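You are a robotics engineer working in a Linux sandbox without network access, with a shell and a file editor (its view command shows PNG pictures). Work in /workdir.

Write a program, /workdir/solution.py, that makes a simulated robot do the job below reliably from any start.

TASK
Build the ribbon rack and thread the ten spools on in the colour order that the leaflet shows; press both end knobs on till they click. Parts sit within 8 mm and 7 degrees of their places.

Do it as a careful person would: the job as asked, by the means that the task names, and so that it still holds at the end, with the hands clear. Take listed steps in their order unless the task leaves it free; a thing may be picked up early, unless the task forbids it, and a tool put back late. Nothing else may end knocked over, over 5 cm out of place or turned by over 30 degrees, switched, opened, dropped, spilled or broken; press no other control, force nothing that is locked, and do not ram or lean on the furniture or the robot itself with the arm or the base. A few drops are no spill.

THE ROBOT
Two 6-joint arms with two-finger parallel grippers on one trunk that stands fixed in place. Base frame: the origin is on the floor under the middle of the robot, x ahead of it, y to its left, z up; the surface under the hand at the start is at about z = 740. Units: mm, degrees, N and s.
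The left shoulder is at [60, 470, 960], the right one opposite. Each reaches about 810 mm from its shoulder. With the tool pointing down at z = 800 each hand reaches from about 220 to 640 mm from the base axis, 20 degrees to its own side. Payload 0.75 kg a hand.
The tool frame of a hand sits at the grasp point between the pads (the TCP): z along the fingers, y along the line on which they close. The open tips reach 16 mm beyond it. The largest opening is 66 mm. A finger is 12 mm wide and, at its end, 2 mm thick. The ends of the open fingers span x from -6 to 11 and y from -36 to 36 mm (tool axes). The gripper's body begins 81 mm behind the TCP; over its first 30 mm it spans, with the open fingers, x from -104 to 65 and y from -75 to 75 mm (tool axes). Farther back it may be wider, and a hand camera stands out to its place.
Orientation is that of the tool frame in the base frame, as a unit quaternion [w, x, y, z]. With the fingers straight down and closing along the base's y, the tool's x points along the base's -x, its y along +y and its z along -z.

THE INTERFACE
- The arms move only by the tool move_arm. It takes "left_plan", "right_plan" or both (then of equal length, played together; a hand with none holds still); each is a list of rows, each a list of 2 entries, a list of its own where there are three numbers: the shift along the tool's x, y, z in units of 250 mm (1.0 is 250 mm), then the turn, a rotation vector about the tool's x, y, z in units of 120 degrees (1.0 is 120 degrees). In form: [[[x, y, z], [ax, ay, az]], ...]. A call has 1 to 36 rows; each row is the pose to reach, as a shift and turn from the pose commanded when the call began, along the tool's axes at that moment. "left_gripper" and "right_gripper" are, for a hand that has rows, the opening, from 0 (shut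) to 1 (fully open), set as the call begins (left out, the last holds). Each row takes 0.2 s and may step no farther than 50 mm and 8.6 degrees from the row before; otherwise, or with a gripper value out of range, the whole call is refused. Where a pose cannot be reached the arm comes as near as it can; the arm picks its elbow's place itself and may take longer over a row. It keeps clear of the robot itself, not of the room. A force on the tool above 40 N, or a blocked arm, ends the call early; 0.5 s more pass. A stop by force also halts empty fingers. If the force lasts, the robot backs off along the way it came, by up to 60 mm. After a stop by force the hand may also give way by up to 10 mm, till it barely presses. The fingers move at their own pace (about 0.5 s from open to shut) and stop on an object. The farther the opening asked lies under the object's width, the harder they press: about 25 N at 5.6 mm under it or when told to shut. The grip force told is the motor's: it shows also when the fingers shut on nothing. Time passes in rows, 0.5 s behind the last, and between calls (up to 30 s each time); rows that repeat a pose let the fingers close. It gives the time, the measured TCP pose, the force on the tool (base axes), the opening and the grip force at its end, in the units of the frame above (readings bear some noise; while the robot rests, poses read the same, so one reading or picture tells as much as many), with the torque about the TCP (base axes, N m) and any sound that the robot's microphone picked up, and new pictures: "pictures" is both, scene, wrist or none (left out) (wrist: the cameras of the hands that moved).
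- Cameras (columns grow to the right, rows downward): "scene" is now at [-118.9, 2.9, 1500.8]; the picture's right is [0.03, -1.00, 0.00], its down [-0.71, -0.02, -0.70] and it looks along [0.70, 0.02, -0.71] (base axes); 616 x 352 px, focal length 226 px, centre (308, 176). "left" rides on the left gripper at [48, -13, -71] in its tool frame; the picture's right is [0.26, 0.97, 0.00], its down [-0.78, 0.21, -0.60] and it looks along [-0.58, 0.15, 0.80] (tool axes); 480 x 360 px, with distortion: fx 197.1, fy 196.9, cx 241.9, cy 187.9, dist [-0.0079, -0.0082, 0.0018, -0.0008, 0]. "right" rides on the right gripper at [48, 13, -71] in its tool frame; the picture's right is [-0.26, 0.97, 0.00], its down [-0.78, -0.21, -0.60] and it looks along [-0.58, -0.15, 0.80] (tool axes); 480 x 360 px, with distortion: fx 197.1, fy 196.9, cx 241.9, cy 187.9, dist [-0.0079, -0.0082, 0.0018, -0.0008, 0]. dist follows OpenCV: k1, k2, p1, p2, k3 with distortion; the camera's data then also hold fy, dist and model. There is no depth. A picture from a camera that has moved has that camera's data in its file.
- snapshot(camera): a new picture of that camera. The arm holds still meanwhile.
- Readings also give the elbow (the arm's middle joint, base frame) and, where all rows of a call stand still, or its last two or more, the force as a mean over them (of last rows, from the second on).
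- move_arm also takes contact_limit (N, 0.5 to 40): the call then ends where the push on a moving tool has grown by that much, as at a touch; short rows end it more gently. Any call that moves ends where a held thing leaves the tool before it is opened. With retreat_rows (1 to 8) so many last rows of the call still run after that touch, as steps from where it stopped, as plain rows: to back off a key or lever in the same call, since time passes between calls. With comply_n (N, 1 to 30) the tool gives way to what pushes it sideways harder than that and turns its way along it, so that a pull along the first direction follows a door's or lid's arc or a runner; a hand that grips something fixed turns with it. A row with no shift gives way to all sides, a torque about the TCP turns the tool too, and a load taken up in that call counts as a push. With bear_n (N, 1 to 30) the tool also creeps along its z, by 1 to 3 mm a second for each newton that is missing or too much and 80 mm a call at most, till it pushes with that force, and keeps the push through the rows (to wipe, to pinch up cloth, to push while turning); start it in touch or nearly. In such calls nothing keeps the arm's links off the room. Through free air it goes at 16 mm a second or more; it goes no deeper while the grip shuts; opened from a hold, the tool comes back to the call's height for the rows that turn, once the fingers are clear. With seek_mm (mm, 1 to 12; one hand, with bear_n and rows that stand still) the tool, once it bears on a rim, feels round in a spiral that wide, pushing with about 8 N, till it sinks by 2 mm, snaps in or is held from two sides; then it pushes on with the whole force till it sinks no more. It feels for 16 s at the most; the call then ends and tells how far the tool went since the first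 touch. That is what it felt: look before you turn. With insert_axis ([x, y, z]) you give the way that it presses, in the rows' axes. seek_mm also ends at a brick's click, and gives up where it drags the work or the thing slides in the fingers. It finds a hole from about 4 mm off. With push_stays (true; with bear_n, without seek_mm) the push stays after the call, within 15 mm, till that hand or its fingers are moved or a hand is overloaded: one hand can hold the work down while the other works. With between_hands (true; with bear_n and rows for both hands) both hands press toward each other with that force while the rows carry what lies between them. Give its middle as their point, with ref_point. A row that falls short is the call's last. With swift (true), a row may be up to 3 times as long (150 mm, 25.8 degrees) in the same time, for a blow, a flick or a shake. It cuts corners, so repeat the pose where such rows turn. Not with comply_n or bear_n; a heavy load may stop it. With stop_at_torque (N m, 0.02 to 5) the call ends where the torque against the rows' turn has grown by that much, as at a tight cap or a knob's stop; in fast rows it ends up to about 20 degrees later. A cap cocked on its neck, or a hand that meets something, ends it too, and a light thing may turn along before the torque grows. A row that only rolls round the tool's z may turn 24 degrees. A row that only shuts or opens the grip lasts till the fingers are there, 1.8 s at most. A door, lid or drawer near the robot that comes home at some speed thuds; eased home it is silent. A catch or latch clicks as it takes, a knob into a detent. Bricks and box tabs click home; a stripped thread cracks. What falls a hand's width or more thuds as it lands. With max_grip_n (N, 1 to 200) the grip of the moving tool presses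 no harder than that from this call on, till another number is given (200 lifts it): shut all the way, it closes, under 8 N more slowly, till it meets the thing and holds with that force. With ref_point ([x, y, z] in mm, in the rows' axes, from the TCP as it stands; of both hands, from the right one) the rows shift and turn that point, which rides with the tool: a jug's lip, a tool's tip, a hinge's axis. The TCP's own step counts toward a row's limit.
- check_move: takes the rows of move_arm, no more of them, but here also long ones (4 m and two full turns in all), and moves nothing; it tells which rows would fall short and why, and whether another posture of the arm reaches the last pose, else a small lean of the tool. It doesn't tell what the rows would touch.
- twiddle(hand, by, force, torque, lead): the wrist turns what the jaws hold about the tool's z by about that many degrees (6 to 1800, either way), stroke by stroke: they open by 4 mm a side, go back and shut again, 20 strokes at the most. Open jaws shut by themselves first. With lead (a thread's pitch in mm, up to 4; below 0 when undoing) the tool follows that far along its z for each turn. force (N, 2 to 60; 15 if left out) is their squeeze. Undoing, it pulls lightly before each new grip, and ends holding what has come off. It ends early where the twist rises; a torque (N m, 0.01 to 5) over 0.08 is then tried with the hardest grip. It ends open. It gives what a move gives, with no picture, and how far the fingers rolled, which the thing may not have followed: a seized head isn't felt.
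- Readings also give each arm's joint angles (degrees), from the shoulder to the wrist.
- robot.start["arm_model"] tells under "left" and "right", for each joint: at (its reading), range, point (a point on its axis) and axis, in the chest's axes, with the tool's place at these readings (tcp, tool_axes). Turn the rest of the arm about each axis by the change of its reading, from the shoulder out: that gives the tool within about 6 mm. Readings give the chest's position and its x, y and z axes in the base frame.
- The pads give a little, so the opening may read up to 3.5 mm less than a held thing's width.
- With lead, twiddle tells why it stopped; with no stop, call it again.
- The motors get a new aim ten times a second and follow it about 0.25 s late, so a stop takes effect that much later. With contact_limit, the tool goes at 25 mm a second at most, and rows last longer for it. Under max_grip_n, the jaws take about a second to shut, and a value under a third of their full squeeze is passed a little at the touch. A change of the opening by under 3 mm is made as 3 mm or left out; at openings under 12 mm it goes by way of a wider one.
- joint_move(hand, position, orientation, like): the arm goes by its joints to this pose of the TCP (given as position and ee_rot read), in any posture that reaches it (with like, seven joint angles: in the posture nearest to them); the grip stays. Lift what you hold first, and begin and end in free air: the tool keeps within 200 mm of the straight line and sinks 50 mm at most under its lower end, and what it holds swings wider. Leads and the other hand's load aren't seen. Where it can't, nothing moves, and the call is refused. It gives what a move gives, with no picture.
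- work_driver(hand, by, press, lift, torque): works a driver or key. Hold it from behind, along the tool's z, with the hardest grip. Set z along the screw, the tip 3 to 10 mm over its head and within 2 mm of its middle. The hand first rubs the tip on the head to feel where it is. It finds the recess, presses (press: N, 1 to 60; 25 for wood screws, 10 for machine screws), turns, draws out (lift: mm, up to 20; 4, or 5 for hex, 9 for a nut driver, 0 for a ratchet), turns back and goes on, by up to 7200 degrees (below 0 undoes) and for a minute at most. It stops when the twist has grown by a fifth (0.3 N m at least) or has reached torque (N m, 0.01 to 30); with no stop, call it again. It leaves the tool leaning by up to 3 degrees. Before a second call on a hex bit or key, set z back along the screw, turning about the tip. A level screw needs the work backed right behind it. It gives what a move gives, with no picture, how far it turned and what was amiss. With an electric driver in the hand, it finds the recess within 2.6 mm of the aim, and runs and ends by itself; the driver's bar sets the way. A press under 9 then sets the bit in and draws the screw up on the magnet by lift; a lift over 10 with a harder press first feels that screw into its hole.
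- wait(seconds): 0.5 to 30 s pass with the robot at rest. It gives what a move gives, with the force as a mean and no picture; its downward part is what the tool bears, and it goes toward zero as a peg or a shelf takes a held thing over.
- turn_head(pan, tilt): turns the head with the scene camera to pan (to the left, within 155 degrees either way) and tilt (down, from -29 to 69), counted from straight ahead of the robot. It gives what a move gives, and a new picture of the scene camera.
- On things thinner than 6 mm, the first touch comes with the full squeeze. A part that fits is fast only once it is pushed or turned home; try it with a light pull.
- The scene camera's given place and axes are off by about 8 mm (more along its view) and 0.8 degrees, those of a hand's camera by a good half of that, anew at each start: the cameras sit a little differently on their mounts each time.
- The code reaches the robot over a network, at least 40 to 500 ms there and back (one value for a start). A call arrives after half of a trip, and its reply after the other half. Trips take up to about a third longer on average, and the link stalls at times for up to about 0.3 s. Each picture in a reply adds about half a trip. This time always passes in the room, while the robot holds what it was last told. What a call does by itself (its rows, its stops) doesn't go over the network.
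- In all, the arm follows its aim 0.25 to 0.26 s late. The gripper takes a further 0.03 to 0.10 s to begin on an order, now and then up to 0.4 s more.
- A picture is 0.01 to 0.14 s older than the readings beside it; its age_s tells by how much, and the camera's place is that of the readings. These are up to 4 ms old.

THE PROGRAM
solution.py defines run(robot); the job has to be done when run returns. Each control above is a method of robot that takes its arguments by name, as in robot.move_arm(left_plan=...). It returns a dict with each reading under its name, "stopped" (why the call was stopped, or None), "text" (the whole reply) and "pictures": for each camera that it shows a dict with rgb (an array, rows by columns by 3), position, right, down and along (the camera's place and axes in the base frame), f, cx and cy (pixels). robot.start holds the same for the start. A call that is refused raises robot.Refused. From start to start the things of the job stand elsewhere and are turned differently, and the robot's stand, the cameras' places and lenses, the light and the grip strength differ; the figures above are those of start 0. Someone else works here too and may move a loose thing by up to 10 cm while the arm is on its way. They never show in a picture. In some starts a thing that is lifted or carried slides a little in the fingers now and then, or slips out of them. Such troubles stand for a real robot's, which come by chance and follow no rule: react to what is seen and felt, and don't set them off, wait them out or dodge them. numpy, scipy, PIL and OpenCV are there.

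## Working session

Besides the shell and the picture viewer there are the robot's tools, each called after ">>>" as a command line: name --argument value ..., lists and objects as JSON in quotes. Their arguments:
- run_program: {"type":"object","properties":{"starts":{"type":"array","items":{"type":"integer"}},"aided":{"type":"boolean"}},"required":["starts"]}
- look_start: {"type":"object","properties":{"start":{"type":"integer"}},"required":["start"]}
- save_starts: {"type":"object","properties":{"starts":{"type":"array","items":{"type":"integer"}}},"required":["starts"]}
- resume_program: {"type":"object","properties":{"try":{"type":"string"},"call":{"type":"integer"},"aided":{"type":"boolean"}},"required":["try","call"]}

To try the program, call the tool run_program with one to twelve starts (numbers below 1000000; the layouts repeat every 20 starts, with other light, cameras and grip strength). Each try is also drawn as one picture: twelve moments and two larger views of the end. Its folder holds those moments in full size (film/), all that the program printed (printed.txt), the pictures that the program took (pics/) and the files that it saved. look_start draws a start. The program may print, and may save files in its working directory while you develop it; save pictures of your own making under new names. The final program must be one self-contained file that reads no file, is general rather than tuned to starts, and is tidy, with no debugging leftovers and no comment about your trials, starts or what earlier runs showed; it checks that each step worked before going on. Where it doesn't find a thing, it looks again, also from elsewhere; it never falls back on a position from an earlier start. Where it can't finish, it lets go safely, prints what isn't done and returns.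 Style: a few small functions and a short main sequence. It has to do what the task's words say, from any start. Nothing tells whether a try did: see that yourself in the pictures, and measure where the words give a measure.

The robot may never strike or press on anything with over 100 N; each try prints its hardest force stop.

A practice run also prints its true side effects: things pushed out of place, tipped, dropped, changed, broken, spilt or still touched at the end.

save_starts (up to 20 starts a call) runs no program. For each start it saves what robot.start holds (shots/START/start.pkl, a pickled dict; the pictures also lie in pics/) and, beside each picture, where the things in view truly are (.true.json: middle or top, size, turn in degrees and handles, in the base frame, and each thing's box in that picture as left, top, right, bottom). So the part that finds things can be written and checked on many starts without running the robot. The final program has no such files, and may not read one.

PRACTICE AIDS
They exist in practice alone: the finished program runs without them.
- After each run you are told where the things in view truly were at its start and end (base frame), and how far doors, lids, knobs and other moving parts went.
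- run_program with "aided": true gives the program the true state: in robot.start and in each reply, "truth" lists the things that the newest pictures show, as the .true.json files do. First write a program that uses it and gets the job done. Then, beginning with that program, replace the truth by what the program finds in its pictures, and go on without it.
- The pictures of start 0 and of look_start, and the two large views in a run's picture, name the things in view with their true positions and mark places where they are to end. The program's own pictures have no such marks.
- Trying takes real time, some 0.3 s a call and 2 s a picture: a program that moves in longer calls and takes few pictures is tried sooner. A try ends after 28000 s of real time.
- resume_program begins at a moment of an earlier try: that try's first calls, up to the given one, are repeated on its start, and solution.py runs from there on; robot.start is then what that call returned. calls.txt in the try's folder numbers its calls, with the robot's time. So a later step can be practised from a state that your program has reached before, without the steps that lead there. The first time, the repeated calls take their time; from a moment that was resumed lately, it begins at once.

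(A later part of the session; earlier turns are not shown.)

```bash
cd /workdir; cat src/d_arm.py src/e_parts.py
```

```text
# ---------------------------------------------------------------- the arms

UPPER_ARM, FOREARM, WRIST = np.array([59.55, 0, 299.95]), 300, 199.75
JOINT_AXES = np.array([Z, Y, Y, X, Y, X])
LINKS = [np.eye(4), np.eye(4), pose(UPPER_ARM, -90 * Y), np.eye(4), pose(FOREARM * X), np.eye(4)]
TOOL = pose(WRIST * X, 90 * Y)
LOWEST, HIGHEST = np.array([(-100, -50, 22, -168, 12, -168), (100, 69.5, 150, 168, 115, 168)])
LEVERS = np.array([9, 9, 6, 2.5, 3.5, 1.5])  # about how many mm a degree of each joint counts for
STIFFNESS = np.array([1.35, 4.5, 5, 1.1, 1.2, 1.2])  # N m a degree
FOREARM_SHAPES = [box("hand", (-50, 345), around(0, 45), around(0, 45), None)]
OPEN = 66


class Failure(Exception):
    """A step did not work out."""


def chain(angles):
    """The frames of the six joints and of the tool, seen from the shoulder."""
    frames, T = [], np.eye(4)
    for link, axis, turn in zip(LINKS, JOINT_AXES, np.moveaxis(angles, -1, 0)):
        T = T @ link @ turned(axis, turn)
        frames.append(T)
    return frames + [T @ TOOL]


def joint_angles(T):
    """The inverse of chain, elbow up and wrist bent forward. Too far a pose gets a straight elbow."""
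    T = T @ inv(TOOL)
    x, y, z = np.moveaxis(T[..., :3, 3], -1, 0)
    upper, offset = norm(UPPER_ARM), np.arctan2(*UPPER_ARM[::2])
    span = np.minimum(norm(T[..., :3, 3], axis=-1), upper + FOREARM - 1e-6)
    rise = np.arccos(np.clip((upper ** 2 + span ** 2 - FOREARM ** 2) / (2 * upper * span), -1, 1))
    bend = np.arccos(np.clip((span ** 2 - upper ** 2 - FOREARM ** 2) / (2 * upper * FOREARM), -1, 1))
    arm = np.degrees([np.arctan2(y, x), np.arctan2(np.hypot(x, y), z) - rise - offset, bend + offset])
    W = inv(turned(Z, arm[0]) @ turned(Y, arm[1] + arm[2] - 90)) @ T
    wrist = [np.arctan2(W[..., 1, 0], -W[..., 2, 0]), np.arccos(np.clip(W[..., 0, 0], -1, 1)),
             np.arctan2(W[..., 0, 1], W[..., 0, 2])]
    return np.moveaxis(np.concatenate([arm, np.degrees(wrist)]), 0, -1)


def strain(angles):
    """0 for an easy posture, growing toward the joints' limits and infinite beyond them."""
    room = np.minimum(angles - LOWEST, HIGHEST - angles)
    return np.where(room.min(-1) < 0, np.inf, (np.maximum(1 - room / (10, 10, 27, 30, 22, 24), 0) ** 2).sum(-1))


def between(A, B, count):
    """Poses on the straight way from A to B, without A."""
    return A @ stepped(np.linspace(0, 1, count + 1)[1:, None] * gap(B, A))


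def friction(angles, direction):
    """How far each joint's command is expected to lie ahead of the joint, while it moves one way."""
    load = norm(chain(angles)[4][..., :2, 3], axis=-1, keepdims=True) / 400 - 1
    return ((0, -.95, -.4, 0, 0, 0) + load * (0, -.75, -.4, 0, 0, 0)
            + direction * ((.3, .65, .4, .15, .15, .22) + load * (.1, .75, .3, 0, 0, 0)))


class Joints(Frame):
    """The tool where the joints place it. The filter corrects the joints' zeros."""

    def __init__(self, name, parent):
        super().__init__(name, parent)
        self.angles, self.zeros = np.zeros((2, 6))

    def twists(self):
        frames = self.parent.pose @ self.frames
        return np.transpose([twists(T)[:, 3:] @ axis for T, axis in zip(frames, JOINT_AXES)])

    def correct(self, step):
        self.zeros = self.zeros + step
        self.frames = np.array(chain(self.angles + self.zeros))
        self.local = self.frames[-1]


class Arm:
    """One arm: its frames in the belief, and moves that make up for the friction of its joints."""
    PLAY = spread(.7, .25)

    def __init__(self, robot, side, belief):
        self.robot, self.side, self.belief = robot, side, belief
        model, chest = robot.start["arm_model"][side], np.array(robot.start["chest position"])
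        self.origin = pose(chest + model["point"][1])
        self.shoulder = belief.add(Frame(side + " shoulder", None, self.origin), spread(4, .3))
        self.joints = belief.add(Joints(side + " joints", self.shoulder), (1, 1, 1, 2.5, 3, 4))
        self.tool = belief.add(Frame(side + " hand", self.joints), self.PLAY)
        mount = inv(self.read_pose(robot.start)) @ camera_pose(robot.start["pictures"][side])
        self.camera = belief.add(Camera(side + " camera", self.tool, mount), spread(2, .45))
        self.other = self.held = self.dropped = self.width = None
        self.learned, self.direction, self.moved = np.zeros((3, 6)), np.zeros(6, int), np.zeros(6, bool)
        self.clicked, self.adrift = False, True
        self.read(robot.start)
        self.command = self.aim = self.angles

    @property
    def angles(self):
        return self.joints.angles

    def read_pose(self, reply):
        turn = Rotation.from_quat(np.roll(reply[self.side + "_ee_rot"], -1)).as_rotvec(degrees=True)
        return pose(reply[self.side + "_position"], turn)

    def read(self, reply):
        angles = joint_angles(inv(self.origin) @ self.read_pose(reply))
        keep = np.exp(-norm((angles - self.angles) * LEVERS) / 300 - .005)
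        self.tool.correct((keep - 1) * gap(self.tool.local, np.eye(4)))
        self.belief.loosen(self.tool, self.PLAY * np.sqrt(1 - keep ** 2), keep)
        self.joints.angles = angles
        self.joints.correct(0)
        self.opening, self.force = reply[self.side + "_opening"], np.array(reply[self.side + "_contact_force"])
        self.tool.shapes, self.shot = hand_shapes(round(self.opening)), reply["pictures"].get(self.side)

    def call(self, control, **arguments):
        try:
            reply = getattr(self.robot, control)(**arguments)
        except self.robot.Refused as refusal:
            raise Failure(f"the robot refused a move: {refusal}") from None
        for arm in (self, self.other):
            arm.read(reply)
            arm.clicked |= any(sound in str(reply.get("heard")) for sound in ("snap", "click"))
        return reply

    def holds(self, width):
        return width - 3.7 < self.opening < width + 1.6

    def angles_for(self, T):
        """The joint readings at which the tool truly stands at T."""
        return joint_angles(inv(self.shoulder.pose) @ T @ inv(self.tool.local)) - self.joints.zeros

    def pose_at(self, angles):
        return self.shoulder.pose @ chain(angles + self.joints.zeros)[-1] @ self.tool.local

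    def forearm(self):
        return Frame("forearm", self.shoulder, self.joints.frames[3], FOREARM_SHAPES)

    def synchronise(self):
        """Gives the supposed command outright, so that the commanded pose is known again."""
        if self.adrift:
            T = self.origin @ chain(self.command)[-1]
            self.call("joint_move", hand=self.side, position=T[:3, 3].tolist(),
                      orientation=np.roll(Rotation.from_matrix(T[:3, :3]).as_quat(), 1).tolist())
            self.adrift = False

    def commands(self, path):
        """The path with each joint's friction added, by the way in which that joint is moving."""
        lag, last, commands = self.command - self.angles, self.angles, []
        self.moved = np.zeros(6, bool)
        for angles in path:
            moving = abs(angles - last) * LEVERS > .45
            self.direction = np.where(moving, np.sign(angles - last), self.direction).astype(int)
            self.moved |= moving
            ahead = friction(angles, self.direction) + self.learned[self.direction, range(6)]
            lag, last = np.where(self.moved, ahead, lag), np.where(moving, angles, last)
            commands.append(last + lag)
        return commands

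    def rows(self, commands):
        """Joint commands as rows of a plan, which count from the present command."""
        steps = [gap(T, chain(self.command)[-1]) for T in chain(np.array(commands))[-1]]
        return {self.side + "_plan": [[(step[:3] / 250).tolist(), (step[3:] / 120).tolist()] for step in steps]}

    def done(self, reply, command):
        """Whether a call went to its end. If not, the robot now holds the measured posture against its weight."""
        complete = not reply["stopped"] and "out of reach" not in reply["text"]
        self.command = command if complete else self.angles + friction(self.angles, 0)
        self.adrift |= not complete
        return complete

    def send(self, commands, opening=None, look=False):
        """Plays joint commands, with more rows between them where the steps are long."""
        rows = [self.command]
        for command in commands:
            step = gap(chain(command)[-1], chain(rows[-1])[-1])
            rows += list(np.linspace(rows[-1], command, int(max(norm(step[:3]) / 46, norm(step[3:]) / 8)) + 2)[1:])
        options = {} if opening is None else {self.side + "_gripper": float(np.clip(opening / OPEN, 0, 1))}
        for first in range(1, len(rows), 36):
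            some = rows[first:first + 36]
            if look and first + 36 >= len(rows):
                options["pictures"] = "wrist"
            reply = self.call("move_arm", **self.rows(some), **options)
            complete = self.done(reply, some[-1])
            if self.held and (self.opening < self.width / 2 or "left the tool" in str(reply["stopped"])):
                self.dropped, self.held = self.held, None
                raise Failure(f"the {self.dropped.name} slipped out of the fingers")
            if not complete:
                return False
        return True

    def follow(self, path, free=True, **options):
        """Goes along postures. In free air, it learns the friction from where it ends."""
        self.aim = path[-1]
        arrived = self.send(self.commands(path), **options)
        if arrived and free:
            surprise = np.clip(self.aim - self.angles, -.7, .7) * self.moved
            self.learned[self.direction, range(6)] += (.4, .4, .4, .25, .25, .25) * surprise
        return arrived

    def settle(self, tolerance=1., point=np.zeros(3)):
        """Corrects what the last move left over, until a point of the tool's frame is where it should be."""
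        for _ in range(3):
            miss = gap(chain(self.angles)[-1] @ pose(point), chain(self.aim)[-1] @ pose(point))
            if max(norm(miss[:3]), 1.2 * norm(miss[3:])) < tolerance or not self.follow([self.aim]):
                break

    def standing(self, direction=0):
        """The command that keeps the present posture, with the joints about to move in some direction or in none."""
        self.direction[:], self.aim = 0, self.angles
        return self.angles + friction(self.angles, direction) + self.learned[1:].mean(0)

    def lean(self, force, point):
        """What the command needs on top, for a force that the tool exerts at a world point."""
        moves = self.joints.twists()
        return np.degrees(force @ (moves[:3] + np.cross(moves[3:].T, point).T)) / 1000 / STIFFNESS

    def press(self, force, point):
        lean = self.lean(force, point)
        self.send(np.linspace(self.command, self.standing(np.tanh(lean / .3)) + lean, 5)[[1, 2, 3, 4, 4, 4]])

    def pushes(self, way, forces):
        """The commands for some forces along a way, along which the tool is to move on a little."""
        ahead = self.angles_for(pose(1.5 * way) @ self.tool.pose) - self.angles
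        start = self.standing(np.tanh(ahead * LEVERS / .3)) + ahead - self.standing()
        forces = forces[..., None]
        return self.standing() + np.minimum(forces / 14, 1) * start + forces * self.lean(way, self.tool.pose[:3, 3])

    def relax(self):
        """Takes all push off the joints."""
        self.send(np.linspace(self.command, self.standing(), 5)[1:])

    def line(self, T, pace=25):
        """The postures of a straight move to T, at `pace` mm a row."""
        step = gap(T, self.tool.pose)
        return self.angles_for(between(self.tool.pose, T, int(max(norm(step[:3]), 4 * norm(step[3:])) / pace) + 1))

    def glide(self, postures, pace=40):
        """The postures of a move by the joints through some postures, eased at both ends."""
        corners = np.array([self.angles, *postures])
        way = np.r_[0, np.cumsum(norm(np.diff(corners, axis=0) * np.maximum(LEVERS, 4.5), axis=1) + 1e-6)]
        share = np.linspace(0, 1, int(1.3 * way[-1] / pace) + 2)[1:]
        along = way[-1] * (share - .1 * np.sin(2 * np.pi * share))
        return np.transpose([np.interp(along, way, joint) for joint in corners.T])


def together(commands):
    """Plays joint commands of both arms in one call."""
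    first, second = commands
    reply = first.call("move_arm", **first.rows(commands[first]), **second.rows(commands[second]))
    for arm in commands:
        arm.done(reply, commands[arm][-1])


# ---------------------------------------------------------------- parts and their grips

DOWN = turned(Y, 180)
HALF_TURNS = pose(turn=180 * np.array([0 * X, Z, X, Y]))
ROLLS = turned(Y, np.arange(0, 360, 15))
TIP = FINGER[0][0]


class Part(Frame):
    """A body with its ways to look the same, to lie on a flat top and to be gripped.
    A part whose place is not known has no shapes."""

    def __init__(self, name, parent, local, shapes, symmetries=(), rests=(0 * X,), grips=()):
        super().__init__(name, parent, local, shapes)
        self.corners = np.vstack([shape.corners for shape in shapes])
        size = np.ptp(self.corners, axis=0)
        self.skin = skin(shapes, np.sqrt(size @ np.roll(size, 1) / 130))
        self.model, self.symmetries, self.rests = shapes, np.array(symmetries), rests
        self.grips, self.widths, self.costs = (np.array([grip[k] for grip in grips]) for k in range(3))

    def correct(self, step):
        """A round part is never turned about its own axis, since no picture can tell that turn."""
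        super().correct(step * (1, 1, 1, 1, len(self.symmetries) < len(ROLLS), 1))

    def middle(self):
        return placed(self.pose, self.skin[0]).mean(0)


def grip(place, heading, pitch, depth):
    """A tool pose from above, turned by `heading`, pitched about the line on which the fingers close,
    with the tips `depth` beyond a place."""
    return pose(place, heading * Z) @ DOWN @ turned(Y, pitch) @ pose((depth - TIP) * Z)


def drum_grips(y, width, headings, depths, lean=75):
    return [(grip(y * Y, heading, pitch, depth), width, (pitch / lean) ** 2 + (max(depths) - depth) / 10)
            for heading in headings for pitch in range(-lean, lean + 1, 15) for depth in depths]


def make_upright(kit):
    grips = [(grip((0, 0, 72), 0, pitch, 14), 42, (pitch / 40) ** 2) for pitch in range(-50, 51, 10)]
    return Part("upright", kit, pose(UPRIGHT_HOME), upright_shapes(), HALF_TURNS[:2], grips=grips)


def make_tie(kit):
    faces = [(grip((x, 0, z), 0, pitch, 0), 7.6, (pitch / 70) ** 2 + abs(x) / 50 + (z + 4) / 30)
             for x in (-28, -12, -6, 0, 6, 12, 28) for z in (-4, 5) for pitch in range(-60, 61, 10)]
    edges = [(turned(X, 90) @ grip(x * X, 0, pitch, depth), 32, 2.5 - depth / 4 + (pitch / 40) ** 2)
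             for x in (-30, 0, 30) for depth in (0, 2) for pitch in range(-45, 46, 15)]
    return Part("tie bar", kit, pose(TIE_HOME), tie_shapes(), HALF_TURNS, [0 * X, 90 * X], faces + edges)


def make_knob(kit, side):
    sides = [side for y in (0, -3) for side in drum_grips(y, KNOB_WIDTH, (90, -90), (2, 4))]
    ends = [(grip(0 * X, heading, 0, depth), 2 * KNOB_HALF, .5 - depth / 20) for heading in (0, 180) for depth in (3, 7)]
    rests = [0 * X, 90 * X, -90 * X]
    return Part(side + " knob", kit, pose(KNOB_HOMES[side]), knob_shapes(), ROLLS, rests, sides + ends)


def make_spool(kit, colour):
    symmetries = np.concatenate([ROLLS, HALF_TURNS[1] @ ROLLS])
    faces = [(grip(10 * Z, 0, 0, 4), SPOOL_WIDTH, 1)]
    return Part(colour + " spool", kit, pose((*SPOOL_HOMES[colour], 23.4)), spool_shapes(colour), symmetries,
                [0 * X, 90 * X], drum_grips(0, 47, (90,), (3, 7, 13)) + faces)


class Rod(Part):
    """A rod with the spools and the knob that are meant for it. Its `hole` is the line along which it slides."""

    def __init__(self, kit, side, upright):
        grips = drum_grips(-42, 11, (-90,), (7, 11), 30)  # from here the hand's camera sees both ends
        super().__init__(side + " rod", kit, pose(ROD_HOMES[side]), rod_shapes(), ROLLS, [2.2 * X], grips)
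        self.hole = Frame(side + " hole", upright, pose((HOLES[side], 0, HOLE_HEIGHT), ROD_DROOP * X))
        self.spools, self.knob = [make_spool(kit, colour) for colour in COLOUR_ORDER[side]], make_knob(kit, side)

    def sticking_out(self):
        """How far the head is from the upright."""
        return self.local[1, 3] - UPRIGHT_HALF

    def along(self, y):
        return (self.pose @ (0, y, 0, 1))[:3]


@functools.cache
def hand_points(opening):
    """Points all over the hand, closer together on the fingers."""
    shapes = hand_shapes(opening)
    pitches = [24] * 4 + [6, 14] * 2
    return np.vstack([points for shape, pitch in zip(shapes, pitches)
                      for points in (shape.corners, skin([shape], pitch)[0])])


def clearance(bodies, poses, points, far=25):
    """For each pose: how near points that ride on it come to the bodies, up to `far`."""
    world = placed(poses, points).reshape(-1, 3)
    nearest = np.full(len(poses), float(far))
    for body in bodies:
        T = body.pose
        corners = placed(T, np.vstack([shape.corners for shape in body.shapes]))
        near = np.flatnonzero(world[:, 2] < corners[:, 2].max() + far)
        near = near[(abs(world[near, :2] - (corners.max(0) + corners.min(0))[:2] / 2)
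                     < np.ptp(corners, axis=0)[:2] / 2 + far).all(1)]
        local = (world[near] - T[:3, 3]) @ T[:3, :3]
        for shape in body.shapes:
            close = ((local > shape.corners.min(0) - far) & (local < shape.corners.max(0) + far)).all(1)
            np.minimum.at(nearest, near[close] // len(points), shape.distance(local[close]))
    return nearest


def crowding(room):
    """The cost of passing something at this distance."""
    return np.where(room < .3, np.inf, 3 * np.maximum(1 - room / 9, 0) ** 2 + .3 * (1 - room / 25))
```

```bash
cd /workdir; ls runs; for r in runs/03[57]_* runs/04[78]_*; do [ -f $r/log.txt ] || continue; echo "--- $r"; awk '/^##### fit_knob/{p=1} p' $r/log.txt | grep '^#####\|^!!\|^== hand\|^== feel\|^== witn\|^== put\|threaded_depth\|borne\|squeeze\|choose' | sed 's/time .*//; s/tool z.*//; s/@ .*//; s/\[[0-9-]*\]//' | tr -s ' ' | tr '\n' ';' | cut -c1-700; echo; done
```

```text
002_start1
003_start0
004_start0
005_start0
006_start0
007_start0
007_start20
008_start0
008_start20
009_start0
009_start15
010_start0
011_start0
012_start0
013_start0
014_start0
015_start0
016_start0
017_start0
018_start0
019_start0
020_start0
021_start0
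022_start0
023_start0
024_start0
025_start0
026_start0
027_start0
028_start0
029_start0
030_start0
031_start0
031_start8
032_start0
033_start0
033_start1
033_start17
033_start19
033_start5
033_start9
035_start0
035_start15
035_start17
035_start19
035_start5
035_start9
036_start1005
036_start1009
036_start1015
036_start1017
037_start1005
037_start1009
037_start1015
037_start1017
038_start1017
039_start1017
040_start1017
041_start1017
042_start1017
043_start1017
044_start1017
045_start1017
046_start1017
047_start2005
047_start2006
047_start2009
047_start2014
048_start3001
048_start3005
048_start3006
048_start3018
--- runs/035_start0
##### fit_knob rod knob ; choose 4.2s left ;== hand over knob; borne True; squeeze False;!! FAILURE in fit_knob: a knob did not click ;##### fit_knob rod knob ; squeeze True;##### fit_knob rod knob ; choose 1.9s left ;!! FAILURE in grasp: the fingers missed the knob ;##### fit_knob rod knob ; choose 1.8s left ; borne True; squeeze True;

--- runs/035_start15

--- runs/035_start17
##### fit_knob rod knob ; choose 3.5s left ;== hand over knob; borne True; squeeze False;!! FAILURE in fit_knob: a knob did not click ;##### fit_knob rod knob ; squeeze True;##### fit_knob rod knob ; choose 4.3s left ;== hand over knob; borne True; squeeze True;

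--- runs/035_start19
##### fit_knob rod knob ; choose 4.8s left ;== hand over knob; borne True; squeeze True;##### fit_knob rod knob ; choose 2.4s left ; borne True; squeeze True;

--- runs/035_start5
##### fit_knob rod knob ; choose 1.2s left ; borne True; squeeze True;##### fit_knob rod knob ; choose 1.6s left ; borne True; squeeze False;!! FAILURE in fit_knob: a knob did not click ;##### fit_knob rod knob ; squeeze False;!! FAILURE in fit_knob: a knob did not click ;##### fit_knob rod knob ; squeeze False;!! FAILURE in fit_knob: a knob did not click ;##### fit_knob rod knob ; squeeze True;

--- runs/035_start9
##### fit_knob rod knob ; choose 2.1s left ;== hand over knob; borne True; squeeze False;!! FAILURE in fit_knob: a knob did not click ;##### fit_knob rod knob ; squeeze False;!! FAILURE in fit_knob: a knob did not click ;##### fit_knob rod knob ; squeeze False;!! FAILURE in fit_knob: a knob did not click ;##### fit_knob rod knob ; squeeze True;##### fit_knob rod knob ; choose 1.3s left ;== feel; borne True; squeeze False;!! FAILURE in fit_knob: a knob did not click ;##### fit_knob rod knob ; squeeze True;

--- runs/037_start1005
##### fit_knob far rod ; choose 1.1s left ; borne True; threaded_depth (np.float64(9.4), [np.float64(4.9)], [np.float64(7.0)]); squeeze False;!! FAILURE in fit_knob: the far knob did not click ;##### fit_knob far rod ; squeeze True;##### fit_knob near rod ; choose 1.8s left ; borne True; threaded_depth (np.float64(9.6), [np.float64(4.9)], [np.float64(7.0)]); squeeze True;##### finish ;

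--- runs/037_start1009
##### fit_knob far rod ; choose 3.4s left ;== hand over far knob;== feel; borne True; threaded_depth (np.float64(10.5), [np.float64(3.2)], [np.float64(0.3)]); squeeze True;##### fit_knob near rod ; choose 1.5s left ; borne True; threaded_depth (np.float64(11.1), [np.float64(4.7)], [np.float64(7.0)]); squeeze True;##### finish ;

--- runs/037_start1015
##### fit_knob far rod ; choose 1.6s left ;== feel; borne True; threaded_depth (np.float64(10.7), [np.float64(4.8)], [np.float64(7.0)]); squeeze True;##### fit_knob near rod ; choose 1.9s left ; borne True; threaded_depth (np.float64(10.1), [np.float64(4.8)], [np.float64(7.0)]); squeeze True;##### finish ;

--- runs/037_start1017
##### fit_knob far rod ; choose 4.0s left ;== hand over far knob; borne True; threaded_depth (np.float64(13.2), [np.float64(1.5)], [np.float64(0.2)]); squeeze False;!! FAILURE in fit_knob: the far knob did not click ;##### fit_knob far rod ; squeeze False;!! FAILURE in fit_knob: the far knob did not click ;##### fit_knob far rod ; squeeze True;##### fit_knob near rod ; choose 1.7s left ;== feel; borne False;!! FAILURE in fit_knob: the near knob missed the rod ;##### fit_knob near rod ;== hand over near knob;== hand over near knob;== hand over near knob; borne True; threaded_depth (np.float64(11.0), [np.float64(2.6)], [np.float64(0.3)]); squeeze True;##### finish ;

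--- runs/047_start2005
##### fit_knob far rod ; choose 2.0s left ;== feel; borne True; threaded_depth (np.float64(8.6), [np.float64(5.6)], [np.float64(7.0)]);##### press_knob far rod far knob ; squeeze True;##### fit_knob near rod ; choose 3.9s left ; borne True; threaded_depth (np.float64(9.0), [np.float64(4.7)], [np.float64(7.0)]);##### press_knob near rod near knob ; squeeze True;##### finish ;

--- runs/047_start2006
##### fit_knob far rod ; choose 1.8s left ;== feel; borne True; threaded_depth (np.float64(9.8), [np.float64(5.1)], [np.float64(7.0)]);##### press_knob far rod far knob ; squeeze False;!! FAILURE in fit_knob: the far knob did not click ;##### fit_knob far rod ;##### press_knob far rod far knob ; squeeze True;##### fit_knob near rod ; choose 3.1s left ;== feel; borne False;!! FAILURE in fit_knob: the near knob missed the rod ;##### fit_knob near rod ;== hand over near knob;== hand over near knob;== feel; borne True; threaded_depth (np.float64(10.2), [np.float64(4.4)], [np.float64(7.0)]);!! FAILURE in confirm: the near knob is not where it should be ;##### fit_knob near rod ; choose 2.5s right

--- runs/047_start2009
##### fit_knob far rod ; choose 6.2s left ;!! FAILURE in shut_on: the fingers missed the far knob ;##### fit_knob far rod ; choose 4.7s left ;== hand over far knob; borne True; threaded_depth (np.float64(13.4), [np.float64(1.6)], [np.float64(0.3)]);##### press_knob far rod far knob ; squeeze True;##### fit_knob near rod ; choose 2.7s left ;== feel; borne True; threaded_depth (np.float64(10.1), [np.float64(4.9)], [np.float64(7.0)]);##### press_knob near rod near knob ; squeeze True;##### finish ;

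--- runs/047_start2014
##### fit_knob far rod ; choose 5.0s left ;== hand over far knob;== feel;== witness;== feel;== feel; borne True; threaded_depth (np.float64(9.0), [np.float64(7.3)], [np.float64(0.3)]);##### press_knob far rod far knob ; squeeze True;##### fit_knob near rod ; choose 1.7s left ; borne True; threaded_depth (np.float64(10.5), [np.float64(4.2)], [np.float64(7.0)]);##### press_knob near rod near knob ; squeeze True;##### finish ;

--- runs/048_start3001
##### fit_knob far rod ; choose 2.2s right ;!! FAILURE in shut_on: the fingers missed the far knob ;##### fit_knob far rod ; choose 1.9s right ; borne False;!! FAILURE in fit_knob: the far knob missed the rod ;== put down far knob;##### fit_knob far rod ; choose 2.5s right ;== feel;== witness;== feel; borne False;!! FAILURE in fit_knob: the far knob missed the rod ;##### fit_knob far rod ;== feel;== feel; borne False;!! FAILURE in fit_knob: the far knob missed the rod ;== put down far knob;##### fit_knob far rod ; choose 2.6s right ;== feel;== feel; borne False;!! FAILURE in fit_knob: the far knob missed the rod ;##### fit_knob far rod ;== feel;== feel; borne False;!! FAILURE in fit_knob: th

--- runs/048_start3005
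##### fit_knob far rod ; choose 2.0s left ; borne True; threaded_depth (np.float64(9.4), [np.float64(4.9)], [np.float64(7.0)]);##### press_knob far rod far knob ; squeeze True;##### fit_knob near rod ; choose 2.3s left ; borne True; threaded_depth (np.float64(8.9), [np.float64(4.8)], [np.float64(7.0)]);##### press_knob near rod near knob ; squeeze True;##### finish ;

--- runs/048_start3006
##### fit_knob far rod ; choose 1.8s left ;== feel; borne False;!! FAILURE in fit_knob: the far knob missed the rod ;##### fit_knob far rod ;== hand over far knob;== hand over far knob;== feel; borne True; threaded_depth (np.float64(6.7), [np.float64(5.0)], [np.float64(7.0)]);!! FAILURE in fit_knob: the far knob missed the rod ;== put down far knob;##### fit_knob far rod ; choose 1.2s left ; borne True; threaded_depth (np.float64(9.2), [np.float64(4.8)], [np.float64(7.0)]);##### press_knob far rod far knob ; squeeze True;##### fit_knob near rod ; choose 2.4s left ; borne True; threaded_depth (np.float64(9.9), [np.float64(4.5)], [np.float64(7.0)]);##### press_knob near rod near knob ; squeeze

--- runs/048_start3018
##### fit_knob far rod ; choose 4.9s left ;== hand over far knob;== feel; borne True; threaded_depth (np.float64(8.8), [np.float64(7.2)], [np.float64(0.4)]);!! FAILURE in confirm: the far knob is not where it should be ;##### fit_knob far rod ; choose 1.2s right ;== feel; borne False;!! FAILURE in fit_knob: the far knob missed the rod ;== put down far knob;##### fit_knob far rod ; choose 1.4s right ;== feel;== feel; borne False;!! FAILURE in fit_knob: the far knob missed the rod ;##### fit_knob far rod ;== feel;== witness;== feel; borne False;!! FAILURE in fit_knob: the far knob missed the rod ;== put down far knob;##### fit_knob far rod ; choose 1.8s right ;== feel; borne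 False;!! FAILURE i
```

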